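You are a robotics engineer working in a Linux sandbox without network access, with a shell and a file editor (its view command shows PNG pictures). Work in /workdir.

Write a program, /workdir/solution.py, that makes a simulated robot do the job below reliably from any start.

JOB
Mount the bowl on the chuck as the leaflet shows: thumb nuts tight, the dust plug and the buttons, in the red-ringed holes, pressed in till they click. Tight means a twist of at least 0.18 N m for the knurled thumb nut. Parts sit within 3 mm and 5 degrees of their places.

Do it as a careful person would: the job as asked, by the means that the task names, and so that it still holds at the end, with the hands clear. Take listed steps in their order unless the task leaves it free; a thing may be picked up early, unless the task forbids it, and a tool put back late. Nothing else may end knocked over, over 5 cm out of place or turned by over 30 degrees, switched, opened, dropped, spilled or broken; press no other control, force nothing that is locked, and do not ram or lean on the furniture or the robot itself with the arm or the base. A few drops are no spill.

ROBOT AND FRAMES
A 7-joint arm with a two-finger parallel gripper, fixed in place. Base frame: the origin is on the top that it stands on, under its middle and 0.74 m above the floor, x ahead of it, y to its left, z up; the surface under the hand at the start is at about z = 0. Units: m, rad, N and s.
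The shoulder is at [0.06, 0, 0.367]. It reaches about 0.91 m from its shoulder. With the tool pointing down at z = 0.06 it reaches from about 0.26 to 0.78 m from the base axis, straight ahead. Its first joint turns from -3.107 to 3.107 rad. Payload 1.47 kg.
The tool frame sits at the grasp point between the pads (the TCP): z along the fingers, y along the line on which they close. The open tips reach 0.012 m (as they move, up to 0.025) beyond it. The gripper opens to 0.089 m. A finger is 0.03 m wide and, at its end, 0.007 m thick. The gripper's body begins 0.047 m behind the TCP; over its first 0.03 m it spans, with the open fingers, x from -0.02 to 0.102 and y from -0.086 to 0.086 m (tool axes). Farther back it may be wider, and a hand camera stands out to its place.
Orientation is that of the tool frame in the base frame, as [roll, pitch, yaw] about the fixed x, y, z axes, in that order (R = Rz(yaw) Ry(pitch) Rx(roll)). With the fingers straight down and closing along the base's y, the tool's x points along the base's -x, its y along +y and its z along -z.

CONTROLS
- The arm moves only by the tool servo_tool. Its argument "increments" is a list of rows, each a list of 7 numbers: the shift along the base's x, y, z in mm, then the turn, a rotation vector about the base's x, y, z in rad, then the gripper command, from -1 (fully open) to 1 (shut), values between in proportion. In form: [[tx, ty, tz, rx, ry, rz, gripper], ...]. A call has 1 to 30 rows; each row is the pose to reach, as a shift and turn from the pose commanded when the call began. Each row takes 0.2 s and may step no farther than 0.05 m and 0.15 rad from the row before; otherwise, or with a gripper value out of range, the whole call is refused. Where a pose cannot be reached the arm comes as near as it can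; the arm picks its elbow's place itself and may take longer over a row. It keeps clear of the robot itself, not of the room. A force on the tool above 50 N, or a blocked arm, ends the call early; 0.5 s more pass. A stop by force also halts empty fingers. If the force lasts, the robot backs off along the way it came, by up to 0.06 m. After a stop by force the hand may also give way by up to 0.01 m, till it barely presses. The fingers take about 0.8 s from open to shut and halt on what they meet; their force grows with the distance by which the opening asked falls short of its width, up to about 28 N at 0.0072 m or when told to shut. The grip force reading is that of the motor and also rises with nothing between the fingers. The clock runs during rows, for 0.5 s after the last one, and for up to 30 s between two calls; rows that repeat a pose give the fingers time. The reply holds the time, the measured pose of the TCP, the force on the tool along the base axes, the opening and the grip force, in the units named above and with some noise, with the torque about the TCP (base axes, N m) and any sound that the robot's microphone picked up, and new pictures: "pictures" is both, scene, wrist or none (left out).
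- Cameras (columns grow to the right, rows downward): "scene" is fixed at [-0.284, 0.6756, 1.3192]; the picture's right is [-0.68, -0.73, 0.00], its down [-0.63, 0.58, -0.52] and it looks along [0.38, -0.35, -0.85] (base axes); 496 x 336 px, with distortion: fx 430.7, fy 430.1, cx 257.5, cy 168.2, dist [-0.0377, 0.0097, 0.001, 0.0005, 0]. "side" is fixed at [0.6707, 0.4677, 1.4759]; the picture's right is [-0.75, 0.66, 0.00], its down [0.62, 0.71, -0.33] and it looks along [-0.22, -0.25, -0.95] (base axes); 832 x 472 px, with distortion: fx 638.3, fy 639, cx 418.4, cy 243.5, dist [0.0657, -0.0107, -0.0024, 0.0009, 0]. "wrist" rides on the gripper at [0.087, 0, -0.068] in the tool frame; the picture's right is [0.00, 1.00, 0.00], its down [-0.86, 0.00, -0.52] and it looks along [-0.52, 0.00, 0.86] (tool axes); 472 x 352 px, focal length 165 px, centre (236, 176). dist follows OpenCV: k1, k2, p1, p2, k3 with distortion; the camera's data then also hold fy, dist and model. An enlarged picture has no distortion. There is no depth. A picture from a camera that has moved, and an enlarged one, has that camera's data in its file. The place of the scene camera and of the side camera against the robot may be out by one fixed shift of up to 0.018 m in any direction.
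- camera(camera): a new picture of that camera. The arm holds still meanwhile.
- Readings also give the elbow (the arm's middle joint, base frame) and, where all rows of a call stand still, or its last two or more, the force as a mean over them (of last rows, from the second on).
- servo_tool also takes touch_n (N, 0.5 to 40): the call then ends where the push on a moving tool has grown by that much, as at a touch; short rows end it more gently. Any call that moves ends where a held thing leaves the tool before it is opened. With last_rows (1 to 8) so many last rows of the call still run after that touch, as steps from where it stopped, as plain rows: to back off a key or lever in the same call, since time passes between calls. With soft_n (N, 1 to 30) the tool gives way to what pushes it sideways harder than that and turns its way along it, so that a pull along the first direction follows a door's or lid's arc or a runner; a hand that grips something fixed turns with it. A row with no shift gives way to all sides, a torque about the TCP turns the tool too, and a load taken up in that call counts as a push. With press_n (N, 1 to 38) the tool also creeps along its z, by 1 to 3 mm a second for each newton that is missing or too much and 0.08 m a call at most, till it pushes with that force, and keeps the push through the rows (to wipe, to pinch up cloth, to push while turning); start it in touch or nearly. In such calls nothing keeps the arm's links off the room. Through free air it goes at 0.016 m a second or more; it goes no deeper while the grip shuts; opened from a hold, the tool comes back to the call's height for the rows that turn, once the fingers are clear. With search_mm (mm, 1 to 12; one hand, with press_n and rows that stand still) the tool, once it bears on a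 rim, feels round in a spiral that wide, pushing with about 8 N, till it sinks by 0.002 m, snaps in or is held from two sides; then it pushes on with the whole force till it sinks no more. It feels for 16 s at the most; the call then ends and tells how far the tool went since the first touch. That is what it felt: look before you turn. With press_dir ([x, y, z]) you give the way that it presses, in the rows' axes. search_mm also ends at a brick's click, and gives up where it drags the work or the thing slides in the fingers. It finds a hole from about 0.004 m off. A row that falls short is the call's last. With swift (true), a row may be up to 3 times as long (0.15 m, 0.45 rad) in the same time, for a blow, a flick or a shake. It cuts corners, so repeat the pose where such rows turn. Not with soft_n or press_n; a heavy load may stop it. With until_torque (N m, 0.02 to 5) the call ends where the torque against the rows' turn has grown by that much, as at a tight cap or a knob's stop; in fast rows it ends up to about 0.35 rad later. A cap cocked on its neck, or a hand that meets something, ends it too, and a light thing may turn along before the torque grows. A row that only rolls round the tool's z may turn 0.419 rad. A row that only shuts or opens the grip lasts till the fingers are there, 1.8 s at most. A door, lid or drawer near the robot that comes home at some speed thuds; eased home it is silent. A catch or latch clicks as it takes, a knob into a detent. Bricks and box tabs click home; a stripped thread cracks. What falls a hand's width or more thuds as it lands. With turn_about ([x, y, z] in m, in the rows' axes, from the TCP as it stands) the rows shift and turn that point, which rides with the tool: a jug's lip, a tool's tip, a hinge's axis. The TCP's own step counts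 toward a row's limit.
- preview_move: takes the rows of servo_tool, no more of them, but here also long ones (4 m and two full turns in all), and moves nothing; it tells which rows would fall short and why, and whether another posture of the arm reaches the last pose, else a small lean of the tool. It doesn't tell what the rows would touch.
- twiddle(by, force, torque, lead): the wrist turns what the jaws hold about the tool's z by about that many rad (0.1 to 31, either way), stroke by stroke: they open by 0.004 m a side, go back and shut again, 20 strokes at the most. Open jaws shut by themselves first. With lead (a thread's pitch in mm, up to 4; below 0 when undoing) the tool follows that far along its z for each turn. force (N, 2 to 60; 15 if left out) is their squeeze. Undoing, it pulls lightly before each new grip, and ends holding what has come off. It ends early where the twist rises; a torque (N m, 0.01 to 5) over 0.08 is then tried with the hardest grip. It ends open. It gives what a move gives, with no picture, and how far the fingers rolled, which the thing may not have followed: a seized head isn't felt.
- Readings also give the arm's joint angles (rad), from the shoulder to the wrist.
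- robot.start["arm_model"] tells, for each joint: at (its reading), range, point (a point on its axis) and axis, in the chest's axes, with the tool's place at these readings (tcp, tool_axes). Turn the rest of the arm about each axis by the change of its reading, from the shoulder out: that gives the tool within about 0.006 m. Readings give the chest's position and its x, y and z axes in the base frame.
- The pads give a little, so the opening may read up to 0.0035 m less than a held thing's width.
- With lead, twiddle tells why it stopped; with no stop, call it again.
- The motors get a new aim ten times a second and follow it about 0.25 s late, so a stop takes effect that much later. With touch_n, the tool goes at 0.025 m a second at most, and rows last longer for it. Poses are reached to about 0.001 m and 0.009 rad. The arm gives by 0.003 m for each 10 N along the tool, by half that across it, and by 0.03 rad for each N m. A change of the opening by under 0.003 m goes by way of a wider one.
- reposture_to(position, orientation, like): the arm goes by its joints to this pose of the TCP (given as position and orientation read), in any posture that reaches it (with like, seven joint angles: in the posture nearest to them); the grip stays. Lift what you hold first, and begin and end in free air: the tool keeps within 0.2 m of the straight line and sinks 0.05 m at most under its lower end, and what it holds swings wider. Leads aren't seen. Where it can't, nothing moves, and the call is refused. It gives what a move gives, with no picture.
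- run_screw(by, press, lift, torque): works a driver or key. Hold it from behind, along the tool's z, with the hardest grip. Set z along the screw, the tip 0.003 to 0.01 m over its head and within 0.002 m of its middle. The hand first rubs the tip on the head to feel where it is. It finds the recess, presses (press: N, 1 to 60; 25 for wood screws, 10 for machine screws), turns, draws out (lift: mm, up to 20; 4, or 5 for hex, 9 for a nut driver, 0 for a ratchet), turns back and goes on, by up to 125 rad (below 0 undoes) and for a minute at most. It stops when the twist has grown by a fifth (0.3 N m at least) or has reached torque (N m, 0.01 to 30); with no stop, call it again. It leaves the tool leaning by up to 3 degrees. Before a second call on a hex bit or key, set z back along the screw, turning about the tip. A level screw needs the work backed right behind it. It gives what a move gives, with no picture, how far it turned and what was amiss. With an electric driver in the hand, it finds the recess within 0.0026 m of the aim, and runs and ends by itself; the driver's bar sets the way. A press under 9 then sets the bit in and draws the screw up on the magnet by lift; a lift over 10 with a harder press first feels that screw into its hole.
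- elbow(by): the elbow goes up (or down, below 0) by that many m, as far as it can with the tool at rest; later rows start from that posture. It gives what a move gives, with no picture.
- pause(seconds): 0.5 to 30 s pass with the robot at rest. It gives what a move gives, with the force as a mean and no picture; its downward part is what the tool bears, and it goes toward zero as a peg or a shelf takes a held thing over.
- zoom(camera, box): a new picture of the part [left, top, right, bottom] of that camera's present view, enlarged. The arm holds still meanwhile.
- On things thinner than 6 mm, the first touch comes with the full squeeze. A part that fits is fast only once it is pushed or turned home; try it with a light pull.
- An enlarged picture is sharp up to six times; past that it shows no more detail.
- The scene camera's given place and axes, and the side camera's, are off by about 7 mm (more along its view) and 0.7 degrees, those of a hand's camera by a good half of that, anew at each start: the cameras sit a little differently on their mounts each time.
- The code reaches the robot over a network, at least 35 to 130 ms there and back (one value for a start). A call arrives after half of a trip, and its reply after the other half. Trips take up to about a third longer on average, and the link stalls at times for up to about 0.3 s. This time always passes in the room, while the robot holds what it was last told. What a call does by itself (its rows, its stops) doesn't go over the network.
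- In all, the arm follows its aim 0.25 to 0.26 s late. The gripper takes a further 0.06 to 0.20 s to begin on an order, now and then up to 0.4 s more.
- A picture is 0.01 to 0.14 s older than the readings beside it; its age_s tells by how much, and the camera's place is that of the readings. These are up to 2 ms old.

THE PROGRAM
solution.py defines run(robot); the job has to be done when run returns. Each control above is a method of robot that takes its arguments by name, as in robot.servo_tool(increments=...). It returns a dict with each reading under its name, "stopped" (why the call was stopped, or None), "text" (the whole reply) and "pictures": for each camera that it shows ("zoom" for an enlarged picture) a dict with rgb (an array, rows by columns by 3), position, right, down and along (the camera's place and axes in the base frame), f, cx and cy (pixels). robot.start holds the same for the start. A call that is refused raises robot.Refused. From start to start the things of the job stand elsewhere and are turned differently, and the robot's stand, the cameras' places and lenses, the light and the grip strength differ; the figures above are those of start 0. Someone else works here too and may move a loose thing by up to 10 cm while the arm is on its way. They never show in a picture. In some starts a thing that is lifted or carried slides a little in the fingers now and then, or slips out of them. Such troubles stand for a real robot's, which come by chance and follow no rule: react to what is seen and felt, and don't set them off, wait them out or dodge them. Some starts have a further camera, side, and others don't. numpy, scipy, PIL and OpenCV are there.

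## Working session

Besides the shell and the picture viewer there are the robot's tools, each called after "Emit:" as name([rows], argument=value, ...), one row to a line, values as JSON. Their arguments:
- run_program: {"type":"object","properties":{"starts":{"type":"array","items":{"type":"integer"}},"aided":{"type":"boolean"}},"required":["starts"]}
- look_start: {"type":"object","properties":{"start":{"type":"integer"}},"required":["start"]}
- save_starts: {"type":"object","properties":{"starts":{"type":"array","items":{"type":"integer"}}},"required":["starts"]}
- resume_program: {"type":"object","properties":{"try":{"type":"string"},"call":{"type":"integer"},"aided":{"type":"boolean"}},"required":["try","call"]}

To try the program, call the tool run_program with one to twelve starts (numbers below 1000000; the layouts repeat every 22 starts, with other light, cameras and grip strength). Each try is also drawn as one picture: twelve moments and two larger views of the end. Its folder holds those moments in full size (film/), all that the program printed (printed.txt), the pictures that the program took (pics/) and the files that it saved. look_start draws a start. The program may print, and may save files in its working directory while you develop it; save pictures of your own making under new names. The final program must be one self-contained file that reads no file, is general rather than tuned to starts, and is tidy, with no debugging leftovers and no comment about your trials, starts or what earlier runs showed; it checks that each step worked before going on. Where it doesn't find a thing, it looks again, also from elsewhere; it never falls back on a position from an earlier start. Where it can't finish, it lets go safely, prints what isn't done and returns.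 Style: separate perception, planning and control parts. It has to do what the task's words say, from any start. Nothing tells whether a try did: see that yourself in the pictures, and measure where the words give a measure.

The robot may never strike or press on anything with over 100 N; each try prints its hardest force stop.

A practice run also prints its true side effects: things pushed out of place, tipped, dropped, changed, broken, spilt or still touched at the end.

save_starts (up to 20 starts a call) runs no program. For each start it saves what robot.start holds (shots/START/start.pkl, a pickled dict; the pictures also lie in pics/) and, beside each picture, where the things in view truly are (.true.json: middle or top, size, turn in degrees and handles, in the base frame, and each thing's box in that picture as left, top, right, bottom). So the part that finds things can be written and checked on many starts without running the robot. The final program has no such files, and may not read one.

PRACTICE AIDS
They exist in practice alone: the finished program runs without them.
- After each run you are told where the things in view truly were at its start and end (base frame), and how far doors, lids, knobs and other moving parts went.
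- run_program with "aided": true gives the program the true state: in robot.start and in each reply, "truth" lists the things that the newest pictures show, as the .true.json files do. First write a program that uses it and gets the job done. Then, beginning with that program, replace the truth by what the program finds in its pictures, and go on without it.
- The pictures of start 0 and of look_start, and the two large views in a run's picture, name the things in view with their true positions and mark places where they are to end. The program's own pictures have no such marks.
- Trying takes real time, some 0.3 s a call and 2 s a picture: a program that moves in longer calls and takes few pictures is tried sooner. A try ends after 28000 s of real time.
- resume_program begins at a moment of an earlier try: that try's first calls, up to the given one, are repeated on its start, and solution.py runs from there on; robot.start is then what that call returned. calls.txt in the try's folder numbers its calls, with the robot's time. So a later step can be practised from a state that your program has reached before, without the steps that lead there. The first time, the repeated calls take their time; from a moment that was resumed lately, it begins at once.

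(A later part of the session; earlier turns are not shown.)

View /workdir/tmp/m.png

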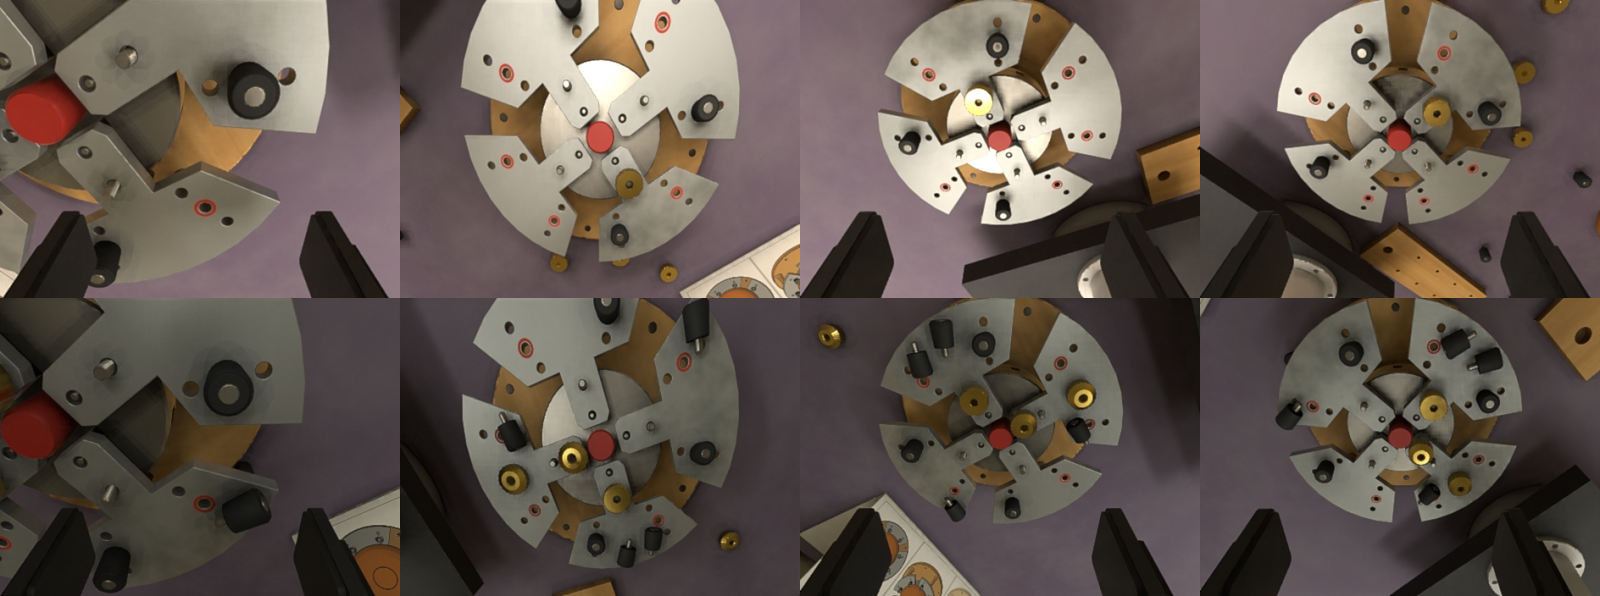

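```bash
cd /workdir && ls && cat mk.sh && wc -l src/*.py dev.py devx.py 2>/dev/null
```

```text
ba0.py
ba1.py
col0.py
dev.py
devdrop.py
devdrop2.py
devh.py
devr.py
devself.py
devx.py
dset.py
exp1.py
exp2.py
exp3.py
explib.py
geo.py
kin0.py
kinv.py
kinv2.py
lay.py
lg.sh
meas1.py
mk.sh
mont.py
mosaic0.py
pics
pics.py
runs
shots
solution.py
src
src_bak1
src_bak2
st.py
start0
state.py
t1.py
t10.py
t11.py
t12.py
t13.py
t14.py
t15.py
t16.py
t17.py
t18.py
t19.py
t2.py
t20.py
t21.py
t22.py
t23.py
t24.py
t25.py
t26.py
t27.py
t28.py
t29.py
t3.py
t30.py
t31.py
t32.py
t33.py
t34.py
t35.py
t36.py
t37.py
t38.py
t39.py
t4.py
t40.py
t41.py
t42.py
t43.py
t5.py
t6.py
t7.py
t8.py
t9.py
t_plan.py
t_table.py
tmp
#!/bin/bash
cd /workdir
if [ "$1" = final ]; then cat src/[a-e]_*.py > solution.py
else cat src/[a-e]_*.py > solution.py; cat devx.py "$@" > tmp/x.py; sed '/^#DEVX/{r tmp/x.py
d}' dev.py >> solution.py; fi
python -c "compile(open('solution.py').read(),'s','exec')" && wc -l solution.py; python -m pyflakes solution.py 2>/dev/null | grep -v redefinition | head
   325 src/a_shapes.py
   179 src/b_view.py
   309 src/b_view2.py
   226 src/c_plan.py
   319 src/c_plan2.py
   142 src/d_arm.py
   562 src/e_job.py
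    87 dev.py
    44 devx.py
  2193 total
```

```bash
cd /workdir && cat src/a_shapes.py src/b_view.py
```

```text
"""Mount the bowl on the chuck as the leaflet shows.

The order of work is: dust plug, four jaws, four thumb nuts, eight buttons, bowl.
The file has four parts: shapes, perception, planning and control.
Poses are 4 x 4 matrices in the base frame; units are m, rad and N.
"""
import collections
import contextlib
import functools
import itertools
import re
from dataclasses import dataclass, replace

import cv2
import numpy as np
from scipy.optimize import least_squares
from scipy.spatial.transform import Rotation

# =============================================================================
# Shapes: poses, solids, and the measures of the robot and of the parts
# =============================================================================

UP = np.array([0.0, 0.0, 1.0])


def pose(position=(0, 0, 0), rotvec=(0, 0, 0)):
    matrix = np.eye(4)
    matrix[:3, :3] = Rotation.from_rotvec(np.array(rotvec, float)).as_matrix()
    matrix[:3, 3] = position
    return matrix


def shift(x=0.0, y=0.0, z=0.0):
    return pose((x, y, z))


def spin(angle):
    return pose(rotvec=(0, 0, angle))


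def pitch(angle):
    return pose(rotvec=(0, angle, 0))


def apply(matrix, points):
    return np.asarray(points, float) @ matrix[:3, :3].T + matrix[:3, 3]


def wrap(angle):
    return (angle + np.pi) % (2 * np.pi) - np.pi


def polar(radius, angle):
    return np.stack([radius * np.cos(angle), radius * np.sin(angle)], -1)


def bearing(vector):
    return np.arctan2(vector[1], vector[0])


def pose_gap(start, goal):
    """Shift and rotation vector, in base axes, that lead from one pose to another."""
    turn = Rotation.from_matrix(goal[:3, :3] @ start[:3, :3].T).as_rotvec()
    return goal[:3, 3] - start[:3, 3], turn


def tool_down(heading, tilt=0.0):
    """Fingers down with the camera's side at `heading`; `tilt` swings the tips that way."""
    return spin(heading) @ pitch(-tilt) @ np.diag([1.0, -1.0, -1.0, 1.0])


def lathe(*profile):
    """Points on the circles of a turned shape, given as (radius, z) pairs."""
    angles = np.linspace(0, 2 * np.pi, 32, endpoint=False)
    return np.vstack([np.c_[polar(radius, angles), np.full(32, z)] for radius, z in profile])


def prism(corners, height):
    return np.array([(x, y, z) for x, y in corners for z in (0, height)])


class Solid:
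    """A box (three half sizes) or a cylinder along its z (radius and half length)."""

    def __init__(self, frame, half):
        self.frame, self.half = frame, np.array(half, float)
        self.inverse = np.linalg.inv(frame)
        self.top = frame[2, 3] + np.abs(frame[2, :3]) @ (half if len(half) == 3 else (half[0], *half))

    def distance(self, points):
        x, y, z = np.abs(self.inverse[:3, :3] @ np.reshape(points, (-1, 3)).T + self.inverse[:3, 3:])
        local = (x, y, z) if len(self.half) == 3 else (np.sqrt(x * x + y * y), z)
        beyond = np.array(local) - self.half[:, None]
        distance = np.sqrt((np.maximum(beyond, 0) ** 2).sum(0)) + np.minimum(beyond.max(0), 0)
        return distance.reshape(np.shape(points)[:-1])

    def outline(self):
        """Points whose convex hull is the solid, close enough together to be clipped."""
        if len(self.half) == 2:
            heights = np.linspace(-self.half[1], self.half[1], int(self.half[1] / 0.02) + 2)
            return apply(self.frame, lathe(*[(self.half[0], z) for z in heights]))
        ticks = [np.linspace(-half, half, int(half / 0.02) + 2) for half in self.half]
        return apply(self.frame, list(itertools.product(*ticks)))


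def box(frame, low, high):
    low, high = np.array(low), np.array(high)
    return Solid(frame @ shift(*(low + high) / 2), (high - low) / 2)


def cylinder(frame, radius, bottom, top):
    return Solid(frame @ shift(z=(bottom + top) / 2), (radius, (top - bottom) / 2))


# The robot.
ARM_FOOT = np.array([0.06, 0.0])
FULL_OPENING = 0.0889
PAD_HALF_WIDTH = 0.015
CAMERA_ON_TOOL = np.array([0.087, 0.0, -0.068])
PINCH = shift(z=0.018)
STAND = [
    box(shift(), (-0.137, -0.131, 0.06), (0.136, 0.216, 0.10)),
    cylinder(shift(), 0.125, 0.0, 0.06),
    cylinder(shift(*ARM_FOOT), 0.064, 0.10, 0.13),
    cylinder(shift(*ARM_FOOT), 0.052, 0.10, 0.28),
    cylinder(shift(-0.105, 0.18), 0.04, 0.10, 0.13),
    cylinder(shift(-0.105, 0.18), 0.023, 0.10, 0.82),
    cylinder(shift(-0.095, 0.18), 0.07, 0.80, 0.93),
]
# Balls that cover the arm when it points straight up: link, x, y, z, radius.
ARM_BALLS = np.array([
    (0, 0.06, 0, 0.30, 0.05), (0, 0.06, 0, 0.367, 0.056),
    (1, 0.06, 0.08, 0.367, 0.055), (1, 0.06, 0.08, 0.43, 0.05), (1, 0.06, 0.06, 0.485, 0.05),
    (1, 0.06, 0.01, 0.52, 0.05), (1, 0.06, 0, 0.57, 0.047),
    (2, 0.075, 0.01, 0.61, 0.05), (2, 0.1125, 0.025, 0.66, 0.052),
    (3, 0.1125, -0.075, 0.66, 0.056), (3, 0.08, -0.08, 0.71, 0.052),
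    (3, 0.045, -0.055, 0.755, 0.05), (3, 0.035, 0, 0.785, 0.045), (3, 0.035, 0, 0.83, 0.043),
    (4, 0.035, -0.01, 0.875, 0.04), (4, 0.035, -0.04, 0.915, 0.035),
    (4, 0.035, -0.055, 0.96, 0.035), (4, 0.035, -0.04, 1.0, 0.047),
    (5, 0.035, 0.02, 1.0, 0.05), (5, -0.041, 0, 0.99, 0.05), (5, -0.041, 0, 1.05, 0.047),
    (6, -0.041, 0, 1.09, 0.045),
])


def tip_reach(opening):
    """How far the fingertips stand beyond the TCP at this opening."""
    return 0.055 * np.sqrt(1 - ((opening - 0.018) / 0.11) ** 2) - 0.0299


def hand_balls(opening):
    """Balls (x, y, z, radius) that cover the gripper and its camera, in the tool frame."""
    tip, balls = tip_reach(opening), []
    for side in (-1, 1):
        for back, thick in ((0, 0.007), (0.008, 0.007), (0.016, 0.012), (0.026, 0.013), (0.038, 0.014)):
            for x, y in itertools.product(np.linspace(-PAD_HALF_WIDTH, PAD_HALF_WIDTH, 4), (0, thick)):
                balls.append((x, side * (opening / 2 + y), tip - back, 0))
        balls += [(0, side * y, z, radius) for y, z, radius in (
            (opening / 2 + 0.014, tip - 0.048, 0.015), (opening / 2 + 0.028, tip - 0.064, 0.016),
            (0.39 * opening + 0.043, -0.033 - 0.43 * opening, 0.013), (opening / 4 + 0.034, tip / 2 - 0.075, 0.017),
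            (0.012, -0.067, 0.024), (0.03, -0.067, 0.024), (0.021, -0.10, 0.036), (0.014, -0.135, 0.041),
            (0.046, -0.167, 0.012))]
        balls += [(x, side * y, z, radius) for x, y, z, radius in (
            (-0.016, 0.043, -0.052, 0.008), (0.016, 0.043, -0.052, 0.008),
            (-0.051, 0.013, -0.087, 0.007), (-0.051, 0.013, -0.115, 0.007), (-0.038, 0.005, -0.10, 0.02),
            (0.075, 0.011, -0.066, 0.014), (0.094, 0.011, -0.08, 0.014), (0.085, 0.011, -0.095, 0.014))]
    balls.append((0.055, 0, -0.11, 0.022))
    return np.array(balls)


def hand_pieces(opening):
    """Convex sets of points that cover what the hand camera sees of the gripper."""
    balls, cube = hand_balls(opening), np.array(list(itertools.product((-1, 1), repeat=3)))
    corners = balls[:, None, :3] + np.maximum(0.85 * balls[:, None, 3:], 0.0015) * cube
    fingers = [corners[(balls[:, 3] == 0) & (side * balls[:, 1] > 0)].reshape(-1, 3) for side in (-1, 1)]
    return fingers + list(corners[(balls[:, 3] > 0) & (balls[:, 0] == 0)])


# The chuck, about its middle on the table, with x along a slide.
BOARD_RADIUS, BOARD_TOP = 0.125, 0.016
SCREW_CIRCLE, SCREW_HEAD = 0.110, 0.004
CHUCK_FACE, SLIDE_TOP, JAW_TOP = 0.080, 0.088, 0.098
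PIN_AT, STUD_AT, STUD_TOP = 0.024, 0.046, 0.110


def chuck_solids(frame):
    """The chuck without any of the loose parts."""
    solids = [cylinder(frame, BOARD_RADIUS, 0, BOARD_TOP), cylinder(frame, 0.058, 0, CHUCK_FACE)]
    for quarter in range(4):
        slide = frame @ spin(quarter * np.pi / 2)
        solids += [box(slide, (0.017, -0.011, 0.07), (0.063, 0.011, SLIDE_TOP)),
                   cylinder(slide @ shift(STUD_AT), 0.004, SLIDE_TOP, STUD_TOP),
                   cylinder(slide @ shift(0.108), 0.011, 0, SLIDE_TOP)]
    return solids


LEAFLET_WIDTH = 0.45


def leaflet_solids(frame):
    """The tent card; its frame lies in the middle of the front foot, with x leading into it."""
    half = LEAFLET_WIDTH / 2 + 0.01
    return [box(frame @ pitch(0.55), (0, -half, 0), (0.06, half, 0.32)),
            box(frame, (0.11, -half, 0), (0.22, half, 0.17))]


@dataclass(eq=False)
class Kind:
    """A sort of loose thing. Its frame has z up as it is to be mounted, and z = 0 at its foot."""

    name: str
    count: int
    surface: str
    pieces: list                  # convex sets of points
    width: float = 0.0            # between the fingers
    tips_at: float = 0.0          # height of the fingertips in the grasp
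    leans: tuple = (0.0,)         # tilts of the tool with which it can be mounted
    is_round: bool = True
    topples: bool = False
    taper: float = 0.0            # slope of its side
    clicks: bool = False
    lead_in: float = 0.0          # how far over its seat it first meets the chuck

    @property
    def height(self):
        return max(piece[:, 2].max() for piece in self.pieces)

    @property
    def radius(self):
        return max(np.linalg.norm(piece[:, :2], axis=1).max() for piece in self.pieces)

    @property
    def waist(self):
        """The height of the middle of its body."""
        return self.pieces[-1][:, 2].mean()

    def rest(self, stance):
        """Its pose over the spot where it rests; lying, its top points along x."""
        if stance == "upright":
            return shift()
        if stance == "inverted":
            return shift(z=self.height) @ pitch(np.pi)
        lying = pitch(np.pi / 2 - self.taper) @ shift(z=-self.waist)
        return shift(z=-apply(lying, self.pieces[-1])[:, 2].min()) @ lying

    def solids(self, frame):
        if self.is_round:
            return [cylinder(frame, piece[:, 0].max(), piece[:, 2].min(), piece[:, 2].max())
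                    for piece in self.pieces]
        return [box(frame, piece.min(0), piece.max(0)) for piece in self.pieces]


# A jaw's frame lies at the middle of its outline, with x from the tongue outward.
JAW_AT = 0.069
JAW_HOLES = np.r_[[(PIN_AT, 0), (STUD_AT, 0)],
                  [polar(radius, side * np.pi / 8) for radius in (0.0895, 0.0735, 0.1055) for side in (-1, 1)]]
JAW_HOLES = np.c_[JAW_HOLES - (JAW_AT, 0), np.full(8, 0.010)]
RED_HOLES = JAW_HOLES[2:4]
JAW_TONGUE = np.array([(0.016, -0.011), (0.02, -0.015), (0.06, -0.015), (0.06, 0.015), (0.02, 0.015), (0.016, 0.011)])
JAW_PLATE = np.r_[[(0.06, 0.0436), (0.06, -0.0436)], polar(0.122, np.radians(np.arange(-36, 37, 9)))]

PLUG_STEM, BUTTON_PIN, BUTTON_CAP, THREAD_PITCH = 0.012, 0.009, 0.0037, 0.0015
HOLE_RADIUS, RING_RADIUS, NUT_BORE, NUT_FOOT = 0.0033, 0.00625, 0.0036, 0.007
LEANS = (0.0, 0.2, -0.2, 0.35, -0.35, 0.5)
PLUG = Kind("dust plug", 1, "red", width=0.025, tips_at=0.025, leans=LEANS, topples=True, clicks=True, lead_in=PLUG_STEM, pieces=[
    lathe((0.0075, 0), (0.0088, 0.002), (0.0088, 0.012)), lathe((0.0125, 0.012), (0.0125, 0.040))])
JAW = Kind("jaw", 4, "steel", width=0.030, tips_at=0.002, leans=LEANS[:5], is_round=False, lead_in=STUD_TOP - SLIDE_TOP, pieces=[
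    prism(JAW_TONGUE - (JAW_AT, 0), 0.010), prism(JAW_PLATE - (JAW_AT, 0), 0.010)])
NUT = Kind("thumb nut", 4, "brass", width=0.026, tips_at=0.007, topples=True, lead_in=STUD_TOP - JAW_TOP, pieces=[
    lathe((NUT_FOOT, 0), (0.0127, 0.0055)), lathe((0.0127, 0.0055), (0.0127, 0.017), (0.012, 0.018))])
BUTTON = Kind("button", 8, "black", width=0.0185, tips_at=0.0135, leans=LEANS, topples=True, taper=0.05, clicks=True, lead_in=BUTTON_PIN, pieces=[
    lathe((0.002, 0), (0.003, 0.001), (0.003, 0.009)),
    lathe((0.0086, 0.009), (0.0088, 0.012), (0.0095, 0.0265), (0.008, 0.029))])
BOWL = Kind("bowl", 1, "cherry", width=0.050, tips_at=0.0605, leans=LEANS, lead_in=0.02, pieces=[
    lathe((0.078, 0), (0.0772, 0.015), (0.0705, 0.03)), lathe((0.0705, 0.03), (0.055, 0.046)),
    lathe((0.055, 0.046), (0.025, 0.059)), lathe((0.025, 0.059), (0.025, 0.070))])
PEG_BOARD = Kind("peg board", 1, "wood", is_round=False, pieces=[
    prism(itertools.product((-0.128, 0.128), (-0.048, 0.048)), 0.018)])
PARTS = (PLUG, JAW, NUT, BUTTON, BOWL)
KINDS = (*PARTS, PEG_BOARD)


@dataclass(eq=False)
class Thing:
    """A loose thing as last seen: the spot where it rests, and how."""

    kind: Kind
    spot: np.ndarray
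    stance: str = "upright"
    blur: float = 1.0             # size of a pixel at the thing, in the picture that placed it
    askew: bool = False           # leaning on its cone
    perched: bool = False         # it fell onto something else, and only its middle is known
    failures: int = 0
    moves: int = 0                # how often it was put elsewhere without being turned

    @property
    def frame(self):
        return self.spot @ self.kind.rest(self.stance)

    @property
    def heading(self):
        return bearing(self.spot[:, 0])

    @property
    def middle(self):
        return apply(self.frame, (0, 0, self.kind.height / 2))

    def adopt(self, sighting):
        self.spot, self.stance, self.blur, self.askew = sighting.spot, sighting.stance, sighting.blur, sighting.askew

    def pieces(self):
        return [apply(self.frame, piece) for piece in self.kind.pieces]

    def solids(self):
        return self.kind.solids(self.frame)


def seats_on(chuck):
    """Every part where it belongs on the chuck, in the leaflet's order."""
    slides = [chuck @ spin(quarter * np.pi / 2) for quarter in range(4)]
    jaws = [slide @ shift(JAW_AT, 0, SLIDE_TOP) for slide in slides]
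    return ([Thing(PLUG, chuck @ shift(z=CHUCK_FACE - PLUG_STEM))]
            + [Thing(JAW, jaw) for jaw in jaws]
            + [Thing(NUT, slide @ shift(STUD_AT, 0, JAW_TOP)) for slide in slides]
            + [Thing(BUTTON, jaw @ shift(*hole - BUTTON_PIN * UP)) for jaw in jaws for hole in RED_HOLES]
            + [Thing(BOWL, chuck @ shift(z=JAW_TOP))])


# =============================================================================
# Perception: pictures, the table, the chuck and the loose parts
# =============================================================================

PURPLE = np.array([0.13, 0.09])  # log(red / green) and log(blue / green) of the table in white light
GLARE = 212                      # pixel value from which on a colour is washed out


class View:
    """One picture with its camera, and its colours as they would be in white light.

    `like` is an earlier view by the same camera, which tells its colour cast and brightness.
    Pixel coordinates count from the picture's corner, not from the first pixel's middle."""

    def __init__(self, picture, like=None):
        rgb = np.asarray(picture["rgb"], np.uint8)
        self.focal = np.array([picture["f"], picture.get("fy", picture["f"])], float)
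        self.centre = np.array([picture["cx"], picture["cy"]], float)
        if picture.get("dist") is not None:
            lens = np.diag([*self.focal, 1])
            lens[:2, 2] = self.centre - 0.5
            rgb = cv2.undistort(rgb, lens, np.array(picture["dist"], float))
        axes = np.array([picture["right"], picture["down"], picture["along"]], float).T
        self.given = pose(picture["position"], Rotation.from_matrix(axes).as_rotvec())
        self.frame = self.given
        self.rgb = rgb
        self.size = np.array(rgb.shape[1::-1])
        logs = np.log(cv2.GaussianBlur(rgb.astype(np.float32), (0, 0), 1.0) + 4)
        tint, light = logs[..., [0, 2]] - logs[..., 1:2], logs.mean(2)
        if like is None:
            purple = (tint.sum(2) > 0.14) & (np.abs(tint - PURPLE).max(2) < 0.2) & (light > 3.6)
            self.cast, self.level = np.median(tint[purple], 0) - PURPLE if purple.any() else np.zeros(2), 4.4
        else:
            self.cast, self.level = like.cast, like.level
        red, blue = np.moveaxis(tint - self.cast.astype(np.float32), -1, 0)
        purplish = red + 0.5 * blue > 0.085
        self.table = purplish & (blue > -0.1) & (red > 0.05) & (red < 0.36)
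        if self.table.mean() > 0.1:
            self.level = np.median(light[self.table])
        self.light = light - self.level
        self.lit_table = self.table & (self.light > -0.8)
        grey = ~purplish & (blue > -0.27) & (red > -0.12)
        yellow, brass = (blue < -0.33) & (red < 0.3 - 0.6 * blue), red < -0.36 * blue
        self.surfaces = {
            "black": grey & (self.light < -0.28),
            "steel": grey & (self.light > -0.28),
            "red": (red > 0.5) & ~yellow,
            "brass": yellow & brass | (rgb[..., :2].min(2) > GLARE),
            "wood": yellow & ~brass & (red < 0.4),
            "cherry": yellow & ~brass & (red > 0.37),
        }
        self.red, self.blue = red, blue
        self.hand = []
        self.behind_hand = self.hidden = np.zeros(light.shape, bool)

    def place(self, frame):
        """Sets the camera's pose, and masks the pixels that the hand or the robot's stand may cover."""
        self.frame = frame
        self.behind_hand = self.silhouette(self.hand)
        self.hidden = self.behind_hand | self.silhouette([solid.outline() for solid in STAND])
        return self

    def likeness(self, surface):
        """How much each pixel looks like the surface, from 0 to 1. In the shade, brass looks like wood."""
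        shaded = self.surfaces["wood"] | self.surfaces["cherry"] if surface == "brass" else False
        return np.maximum(self.surfaces[surface], 0.8 * shaded)

    @property
    def position(self):
        return self.frame[:3, 3]

    def project(self, points, frame=None):
        frame = self.frame if frame is None else frame
        local = (np.asarray(points, float) - frame[:3, 3]) @ frame[:3, :3]
        return self.centre + self.focal * local[..., :2] / np.maximum(local[..., 2:], 1e-3)

    def rays(self, pixels):
        flat = (np.asarray(pixels, float) - self.centre) / self.focal
        return flat @ self.frame[:3, :2].T + self.frame[:3, 2]

    def on_level(self, pixels, height):
        """Where the pixels' rays meet the level plane at this height."""
        rays = self.rays(pixels)
        return self.position + rays * (height - self.position[2]) / np.minimum(rays[..., 2:], -1e-6)

    def depth(self, points):
        return (points - self.position) @ self.frame[:3, 2]

    def pixel_size(self, point):
        """The width of a pixel at this point."""
        return self.depth(point) / self.focal[0]

    def shows(self, point, border=0.0):
        pixel = self.project(point)
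        return self.depth(point) > 0.02 and (pixel > border).all() and (pixel < self.size - border).all()

    def silhouette(self, pieces):
        """The mask of pixels that these convex sets of points cover."""
        outlines = [self.project(piece[self.depth(piece) > 0.015]) - 0.5 for piece in pieces]
        return fill(self.table.shape, outlines) > 0.5

    def sample(self, image, points, outside=0.0):
        """The image's values where a two-dimensional array of points shows."""
        pixels = np.clip(self.project(points) - 0.5, -1e4, 1e4).astype(np.float32)
        return cv2.remap(image.astype(np.float32), pixels, None, cv2.INTER_LINEAR, borderValue=outside)


def fill(shape, outlines):
    """A picture that is 1 within the convex hulls of the given sets of pixels, else 0."""
    canvas = np.zeros(shape, np.uint8)
    for outline in outlines:
        if len(outline) > 2:
            hull = cv2.convexHull(np.round(np.clip(outline, -2e4, 2e4) * 16).astype(np.int32))
            cv2.fillConvexPoly(canvas, hull, 1, cv2.LINE_8, 4)
    return canvas.astype(np.float32)


def peak_offset(scores, row, column):
    """The fraction of a cell, as (columns, rows), by which the scores' true peak lies off this cell."""
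    around = np.pad(scores, 1, "reflect")[row:row + 3, column:column + 3]
    return np.array([(a - c) / (2 * (a - 2 * b + c) - 1e-9) for a, b, c in (around[1], around[:, 1])])


def level_grid(frame, half, step):
    """A square array of points in the frame's xy plane; rows follow y, columns x."""
    ticks = np.arange(-round(half / step), round(half / step) + 1) * step
    x, y = np.meshgrid(ticks, ticks)
    return apply(frame, np.stack([x, y, np.zeros_like(x)], -1))


def blobs(mask, least=1):
    """The connected parts of a mask that have at least so many pixels."""
    count, labels, stats, _ = cv2.connectedComponentsWithStats(mask.astype(np.uint8))
    return [labels == label for label in range(1, count) if stats[label, cv2.CC_STAT_AREA] >= least]


def opened(mask, size):
    kernel = cv2.getStructuringElement(cv2.MORPH_ELLIPSE, (size, size))
    return cv2.morphologyEx(mask.astype(np.uint8), cv2.MORPH_OPEN, kernel) > 0


def widened(mask, pixels):
    return cv2.dilate(mask.astype(np.uint8), np.ones((2 * pixels + 1, 2 * pixels + 1))) > 0


class TableMap:
    """Where the pictures have shown the bare table top, and the outline that this gives."""

    STEP = 0.005

    def __init__(self, views):
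        self.points = level_grid(shift(0.2, 0), 1.0, self.STEP)
        self.bare = np.zeros(self.points.shape[:2], bool)
        for view in views:
            self.note(view)
        patches = self.points[np.any(blobs(self.bare, 400), 0)][:, :2].astype(np.float32)
        self.outline = cv2.boxPoints(cv2.minAreaRect(patches)).astype(float)

    def note(self, view):
        self.bare |= opened(view.sample(view.table, self.points) > 0.5, 5)

    def edges(self):
        """The outline's sides as (outward normal, offset)."""
        sides = []
        for first, second in zip(self.outline, np.roll(self.outline, 1, 0)):
            normal = (first + second) / 2 - self.outline.mean(0)
            normal /= np.linalg.norm(normal)
            sides.append((normal, normal @ first))
        return sides

    def walls(self):
        """The sides that must not be crossed: all but the one at which the robot stands."""
        return sorted(self.edges(), key=lambda side: side[1] - side[0] @ ARM_FOOT)[1:]

    def inside(self, points):
        """How far within the outline the points lie."""
        return np.min([offset - np.asarray(points)[..., :2] @ normal for normal, offset in self.edges()], 0)
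```

```bash
cd /workdir && cat src/b_view2.py
```

```text
def spots(view, image, frame, radius, leeway, least=0.6, bore=0.0):
    """Round spots, or rings with a bore, in which the image is higher than around them, in the frame's xy plane.

    Gives (likeness, middle) of those within the leeway of the frame's origin, the best first."""
    step, margin = radius / 8, 13
    points = level_grid(frame, leeway + margin * step, step)
    ticks = np.arange(-margin, margin + 1)
    outward = np.hypot(*np.meshgrid(ticks, ticks))
    disc = np.clip((9 - outward) / 2, 0, 1) - np.clip((bore / step + 1 - outward) / 2, 0, 1) * (bore > 0)
    likeness = cv2.matchTemplate(view.sample(image, points), disc.astype(np.float32), cv2.TM_CCOEFF_NORMED)
    shown = view.sample(~view.behind_hand, points) > 0.99
    shown = cv2.erode(shown.astype(np.uint8), np.ones((19, 19)))[margin:-margin, margin:-margin] > 0
    peaks = (likeness == cv2.dilate(likeness, np.ones((9, 9)))) & (likeness > least) & shown
    found = []
    for row, column in np.argwhere(peaks[1:-1, 1:-1]) + 1:
        offset = peak_offset(likeness, row, column) * step
        found.append((likeness[row, column], points[row + margin, column + margin] + frame[:3, :2] @ offset))
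    return sorted(found, key=lambda spot: -spot[0])


def find_chuck(views, table):
    """The rough middle of the chuck's round wooden board, or None."""
    points = table.points + BOARD_TOP * UP
    seen = np.sum([view.sample(~view.hidden, points) for view in views], 0)
    wood = np.sum([view.sample(view.surfaces["wood"], points) for view in views], 0)
    wood = wood / np.maximum(seen, 1) * (table.inside(points) > 0)
    radius = np.linalg.norm(level_grid(shift(), 0.16, table.STEP), axis=-1)
    board, around = (radius > 0.07) & (radius < 0.12), (radius > 0.13) & (radius < 0.15)
    score = cv2.filter2D(wood, -1, board / board.sum() - around / around.sum())
    return points[np.unravel_index(score.argmax(), score.shape)][:2] if score.max() > 0.55 else None


def calibrate(views, middle):
    """Fits the chuck's pose and the hand camera's seat to the screw heads on the chuck's board.

    Gives the chuck's frame (x along a slide) and the correction of the camera, or None."""
    sightings = []
    for view in views:
        metal = view.rgb[..., 2].astype(float) - view.rgb[..., 0]
        for _, point in spots(view, metal, shift(*middle, BOARD_TOP), SCREW_HEAD, 0.13, 0.7):
            if abs(np.linalg.norm(point[:2] - middle) - SCREW_CIRCLE) < 0.016:
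                sightings.append((view, view.project(point), bearing(point[:2] - middle)))
    if len(sightings) < 10:
        return None
    angles = np.array([angle for *_, angle in sightings])
    first = np.angle(np.exp(4j * angles).sum()) / 4
    quarters = np.round((angles - first) / (np.pi / 2)) * np.pi / 2

    def misfit(values):
        seat = pose(values[:3], values[3:6])
        heads = np.c_[values[6:8] + polar(SCREW_CIRCLE, values[9] + quarters), np.full(len(angles), values[8])]
        errors = [view.project(head, view.given @ seat) - pixel for (view, pixel, _), head in zip(sightings, heads)]
        return np.r_[np.ravel(errors), values[:6] * 10, (values[8] - BOARD_TOP) * 100]

    fit = least_squares(misfit, [0, 0, 0, 0, 0, 0, *middle, BOARD_TOP, first], loss="cauchy", f_scale=0.5,
                        x_scale=0.001)
    errors = np.linalg.norm(fit.fun[:2 * len(angles)].reshape(-1, 2), axis=1)
    if (errors < 0.8).sum() < 10:
        return None
    return shift(*fit.x[6:8]) @ spin(fit.x[9] - np.pi / 4), pose(fit.x[:3], fit.x[3:6])


def find_leaflet(views, table):
    """The frame of the leaflet's front foot, or None: paper that hides the table, with bare table round it."""
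    paper = np.any([view.sample(view.surfaces["steel"] & ~view.hidden, table.points) > 0.5 for view in views], 0)
    on_table = table.inside(table.points) > 0
    evidence = np.where(table.bare, -1.0, np.where(paper, 1.0, 0.5) * on_table).astype(np.float32)
    grid, best = level_grid(shift(), 0.28, table.STEP), (0.6, None)
    for heading in np.radians(np.arange(0, 360, 2)):
        depth, across, _ = np.moveaxis(np.abs(apply(spin(-heading) @ shift(*-polar(0.08, heading)), grid)), -1, 0)
        front = apply(spin(-heading), grid)[..., 0] < 0.08
        card = (depth < 0.08) & (across < LEAFLET_WIDTH / 2 - 0.005)
        around = (depth < 0.1) & (across < LEAFLET_WIDTH / 2 + 0.015) & front & ~card
        score = cv2.filter2D(evidence, -1, 0.7 * card / card.sum() - 0.3 * around / around.sum())
        score[(table.points[..., :2] - ARM_FOOT) @ polar(1, heading) < 0.3] = -1
        if score.max() > best[0]:
            best = score.max(), shift(*table.points[np.unravel_index(score.argmax(), score.shape)]) @ spin(heading)
    return best[1]


Fit = collections.namedtuple("Fit", "thing area match")


def fit_silhouette(views, guess, stance, headings, leeway, step):
    """Fits a thing's outline to the views, trying each heading at all places near the guess.

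    The fit's match is 1 where all that the outline covers has the thing's colour, and -1 on the bare table;
    its area is the match times the outline's area."""
    kind = guess.kind
    centre = guess.spot[:3, 3] + UP * min(kind.height, 0.03) / 2
    half = np.hypot(kind.radius, kind.height / 2) + 0.7 * kind.height
    points = level_grid(shift(*centre), half + leeway, step)
    size, fits = 2 * round(half / step) + 1, []
    maps = [view.sample((view.likeness(kind.surface) - view.lit_table) * ~view.hidden, points) for view in views]
    for heading in headings:
        trial = Thing(kind, shift(*guess.spot[:3, 3]) @ spin(heading), stance)
        shadows = [fill((size, size), [(view.on_level(view.project(piece), centre[2]) - centre)[:, :2] / step
                                       + size // 2 for piece in trial.pieces()]) for view in views]
        score = sum(cv2.matchTemplate(weights, shadow, cv2.TM_CCORR) for weights, shadow in zip(maps, shadows))
        score = cv2.GaussianBlur(score, (0, 0), 1.0)
        row, column = np.unravel_index(score.argmax(), score.shape)
        trial.spot = shift(*((column, row) + peak_offset(score, row, column) - (len(score) - 1) / 2) * step) @ trial.spot
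        fits.append(Fit(trial, score.max() * step ** 2, score.max() / sum(shadow.sum() for shadow in shadows)))
    return max(fits, key=lambda fit: fit.area)


def measure(views, guess, leeway, fine=True):
    """Finds the place and the stance of a thing near the guess; gives a Thing and its match."""
    kind, step = guess.kind, guess.kind.radius / 25
    circle = np.radians(np.arange(0, 360, 10))
    fits = [fit_silhouette(views, guess, "upright", [0] if kind.is_round else circle, leeway, step)]
    if kind.topples:
        lying = fit_silhouette(views, guess, "lying", circle[::2], leeway, step)
        fits += [lying, fit_silhouette(views, lying.thing, "lying", [lying.thing.heading + np.pi], 0.005, step)]
        if kind is not NUT:
            fits.append(fit_silhouette(views, guess, "inverted", [0], leeway, step))

    def refined(fit):
        for spread in (0.17, 0.04) if fine else (0.09,):
            thing = fit.thing
            turns = np.zeros(1) if kind.is_round and thing.stance != "lying" else np.linspace(-spread, spread, 7)
            fit = fit_silhouette(views, thing, thing.stance, thing.heading + turns, 6 * step,
                                 min(step / 2, 0.0005) if fine else step)
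        return fit

    most = max(fit.area for fit in fits)
    thing, _, match = max((refined(fit) for fit in fits if fit.area >= most - 0.1 * abs(most)), key=lambda fit: fit.area)
    if kind is NUT and thing.stance == "upright" and fine:
        top = thing.spot @ shift(z=NUT.height)
        bores = [(view, bore) for view in views for _, bore in spots(view, -view.light, top, NUT_BORE, 0.009, 0.6)[:1]]
        thing.askew = any(np.linalg.norm(bore - top[:3, 3]) > 0.0032 for _, bore in bores)
        if not thing.askew and any(shows_cone(view, bore) for view, bore in bores):
            thing, _, match = refined(Fit(replace(thing, stance="inverted"), 0, 0))
    thing.blur = min(view.pixel_size(thing.middle) for view in views)
    return thing, match


def shows_cone(view, bore):
    """Whether a standing nut has its cone up: the flat round its bore then ends early, in an edge or at the table."""
    def around(radius, angles):
        return bore + np.c_[polar(radius, angles), np.zeros(len(angles))]

    circle, behind = np.radians(np.arange(0, 360, 10)), bearing(bore - view.position) + np.linspace(-0.5, 0.5, 9)
    inner, outer = view.sample(view.light, [around(NUT_FOOT - 0.001, circle), around(NUT_FOOT + 0.001, circle)])
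    return np.median(np.abs(inner - outer)) > 0.18 or view.sample(view.table, [around(0.011, behind)]).mean() > 0.3


def detect(view, table, masked):
    """The loose things that a view shows on the table, outside the masked pixels."""
    things = []
    for kind in KINDS:
        mask = view.surfaces[kind.surface]
        if kind is BUTTON:
            mask = mask | view.surfaces["steel"]
        mask = opened(mask & ~masked, 3)
        count, labels, stats, centres = cv2.connectedComponentsWithStats(mask.astype(np.uint8))
        for label in range(1, count):
            area, pixel = stats[label, cv2.CC_STAT_AREA], centres[label] + 0.5
            point = view.on_level(pixel, kind.height / 2)
            if area < 12 or table.inside(point) < 0.005 or not 0.3 < area / disc_area(view, point, kind) < 4:
                continue
            thing = Thing(kind, shift(*point[:2]), blur=view.pixel_size(point))
            expected, blob = view.silhouette(thing.pieces()).sum(), labels == label
            rim = widened(blob, 4) & ~widened(blob, 2)
            if not (0.4 if kind.topples else 0.6) < area / expected < 2.2 or view.table[rim].mean() < 0.35:
                continue
            if kind is BUTTON and np.median(view.light[blob]) > -0.2:
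                continue
            if not view.shows(point, min(0.8 * kind.radius, 0.03) / thing.blur):
                continue
            if not kind.topples:
                thing, match = measure([view], thing, 0.04, fine=False)
                if match < 0.62:
                    continue
            things.append(thing)
    return things


def disc_area(view, point, kind):
    return np.pi * (0.8 * kind.radius / view.pixel_size(point)) ** 2


def find_perched(views, kind, scene, frame, reach):
    """A small part that lies on top of other things within reach of the frame's origin, or None.

    It is the free place, close over some solid, that has the part's colour in the views that can see it."""
    step = 0.004
    cells = level_grid(shift(*frame[:2, 3]), reach, step) + np.arange(0, 0.145, step)[:, None, None, None] * UP
    near = [solid for solid in scene.solids() + STAND if solid.distance(cells[::6, ::6, ::6]).min() < 0.02]
    alike = [solid for thing in scene.things + scene.mounted if thing.kind is kind for solid in thing.solids()]
    room, room_to_alike = (np.min([solid.distance(cells) for solid in solids] + [cells[..., 0] + 9], 0)
                           for solids in (near, alike))
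    supported = np.any([np.roll(room, levels, 0) < 0.002 for levels in range(2, 6)], 0)
    points = cells[supported & (room > 0.006) & (room_to_alike > 0.008) & (cells[..., 2] > 0.022)]

    def meets(blocked, directions, distances):
        passed = points + distances[:, None, None] * directions
        indices = np.round((passed - cells[0, 0, 0]) / step).astype(int)[..., ::-1]
        indices = np.clip(indices + 1, 0, np.array(room.shape) + 1)
        return np.pad(blocked, 1)[tuple(np.moveaxis(indices, -1, 0))].any(0)

    ayes, noes = np.zeros((2, len(points)))
    for view in views:
        sights = (points - view.position) / np.linalg.norm(points - view.position, axis=1, keepdims=True)
        size = max(3, round(0.012 / view.pixel_size(points.mean(0))))
        colour = view.sample(cv2.blur(view.surfaces[kind.surface].astype(np.float32), (size, size)), points[None])[0]
        seen = view.sample(~view.behind_hand, points[None])[0] > 0.99
        seen &= ~meets(room < 0.002, -sights, np.arange(0.006, 0.2, 0.006))
        ayes += seen * (colour > 0.5) * colour * ~meets(room_to_alike < 0.005, sights, np.arange(0, 0.12, 0.008))
        noes += seen * np.maximum(1 - colour / 0.5, 0)
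    scores = ayes - 2 * noes
    if scores.max() < 1.6:
        return None
    best = points[(scores > 0.8 * scores.max()) & (np.linalg.norm(points - points[scores.argmax()], axis=1) < 0.02)]
    return Thing(kind, shift(*best.mean(0) - kind.waist * UP), blur=0.0, perched=True)


def red_rings(view, jaw, leeway):
    """The middles of the red rings that show on a jaw with about this frame."""
    redness = np.clip(view.red, 0.1, 0.6)
    rings = []
    for hole in RED_HOLES:
        found = spots(view, redness, jaw @ shift(*hole), RING_RADIUS, leeway, bore=HOLE_RADIUS + 0.0005)
        rings.append(found[0][1] if found else None)
    return rings


def shows_mounted(view, seat):
    """Whether the view shows a round part on its seat. A button is known by the steel cap in its top."""
    if seat.kind is BUTTON:
        return bool(spots(view, view.light, seat.frame @ shift(z=BUTTON.height), BUTTON_CAP, 0.005, 0.7))
    fit = fit_silhouette([view], seat, "upright", [0], 0.008, seat.kind.radius / 40)
    return fit.match > 0.7 and np.linalg.norm(fit.thing.middle - seat.middle) < 0.004


class Scene:
    """What is known of the table and of all that stands on it."""

    def __init__(self, table, fixed):
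        self.table, self.fixed = table, fixed
        self.things, self.mounted = [], []

    def solids(self, without=None):
        others = [thing for thing in self.things + self.mounted if thing is not without]
        return self.fixed + [solid for thing in others for solid in thing.solids()]

    def loose(self, kind):
        return [thing for thing in self.things if thing.kind is kind]

    def note(self, view):
        """Forgets the things whose place the view shows bare, and adds those that it shows."""
        self.table.note(view)
        self.things = [thing for thing in self.things if bare_share(view, thing) < 0.7]
        known = self.fixed + [solid for thing in self.mounted for solid in thing.solids()]
        masked = widened(view.hidden, 2) | view.silhouette([solid.outline() for solid in known])
        for new in detect(view, self.table, masked):
            same = [thing for thing in self.loose(new.kind)
                    if np.linalg.norm(thing.spot[:2, 3] - new.spot[:2, 3]) < max(0.018, 0.7 * new.kind.radius)]
            if not same:
                self.things.append(new)
            elif new.blur < same[0].blur:
                same[0].adopt(new)

    def unseen(self):
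        """A mask over the table's map: places not seen bare, with no known thing on them."""
        points = self.table.points
        mask = ~self.table.bare & (self.table.inside(points) > 0.01)
        mask &= np.linalg.norm(points[..., :2] - ARM_FOOT, axis=-1) < 0.92
        for solid in self.solids() + STAND:
            mask[mask] = solid.distance(points[mask]) > 0.012
        return opened(mask, 3)


def bare_share(view, thing):
    """How much of the thing's outline shows the bare table; 0 if the view can't tell."""
    if not view.shows(thing.middle, 5) or view.pixel_size(thing.middle) > thing.kind.radius / 4:
        return 0.0
    outline = view.silhouette(thing.pieces())
    return (view.lit_table & outline & ~view.hidden).sum() / max(outline.sum(), 1)


def slid(tool, amounts):
    """The motion of a part that slides between the pads: along the tool's x and z, and about its y."""
    return tool @ shift(amounts[0], 0, amounts[1]) @ PINCH @ pitch(amounts[2]) @ np.linalg.inv(tool @ PINCH)


def jaw_in_hand(view, tool, frame):
    """The frame of a held jaw, fitted to its red rings and the holes in its tongue; None if they don't show."""
    for sag in (0, 0.15, -0.15, 0.3, -0.3, 0.45, -0.45, 0.6, -0.6, 0.8, -0.8):
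        guess = slid(tool, (0, 0, sag)) @ frame
        marks = list(zip(RED_HOLES, red_rings(view, guess, 0.012)))
        for hole in JAW_HOLES[:2]:
            found = spots(view, -view.light, guess @ shift(*hole), HOLE_RADIUS, 0.008, 0.7)
            marks += [(hole, point) for _, point in found[:1]]
        marks = [(hole, view.project(point)) for hole, point in marks if point is not None]
        if len(marks) < 2:
            continue
        holes, pixels = map(np.array, zip(*marks))

        def misfit(amounts):
            errors = view.project(apply(slid(tool, amounts) @ frame, holes)) - pixels
            return np.r_[errors.ravel() * view.pixel_size(tool[:3, 3]), amounts * (0.3, 0.2, 0.003)]

        fit = least_squares(misfit, (0, 0, sag), x_scale=(0.001, 0.001, 0.02))
        if np.abs(fit.fun[:-3]).max() < 0.002:
            return slid(tool, fit.x) @ frame
    return None
```

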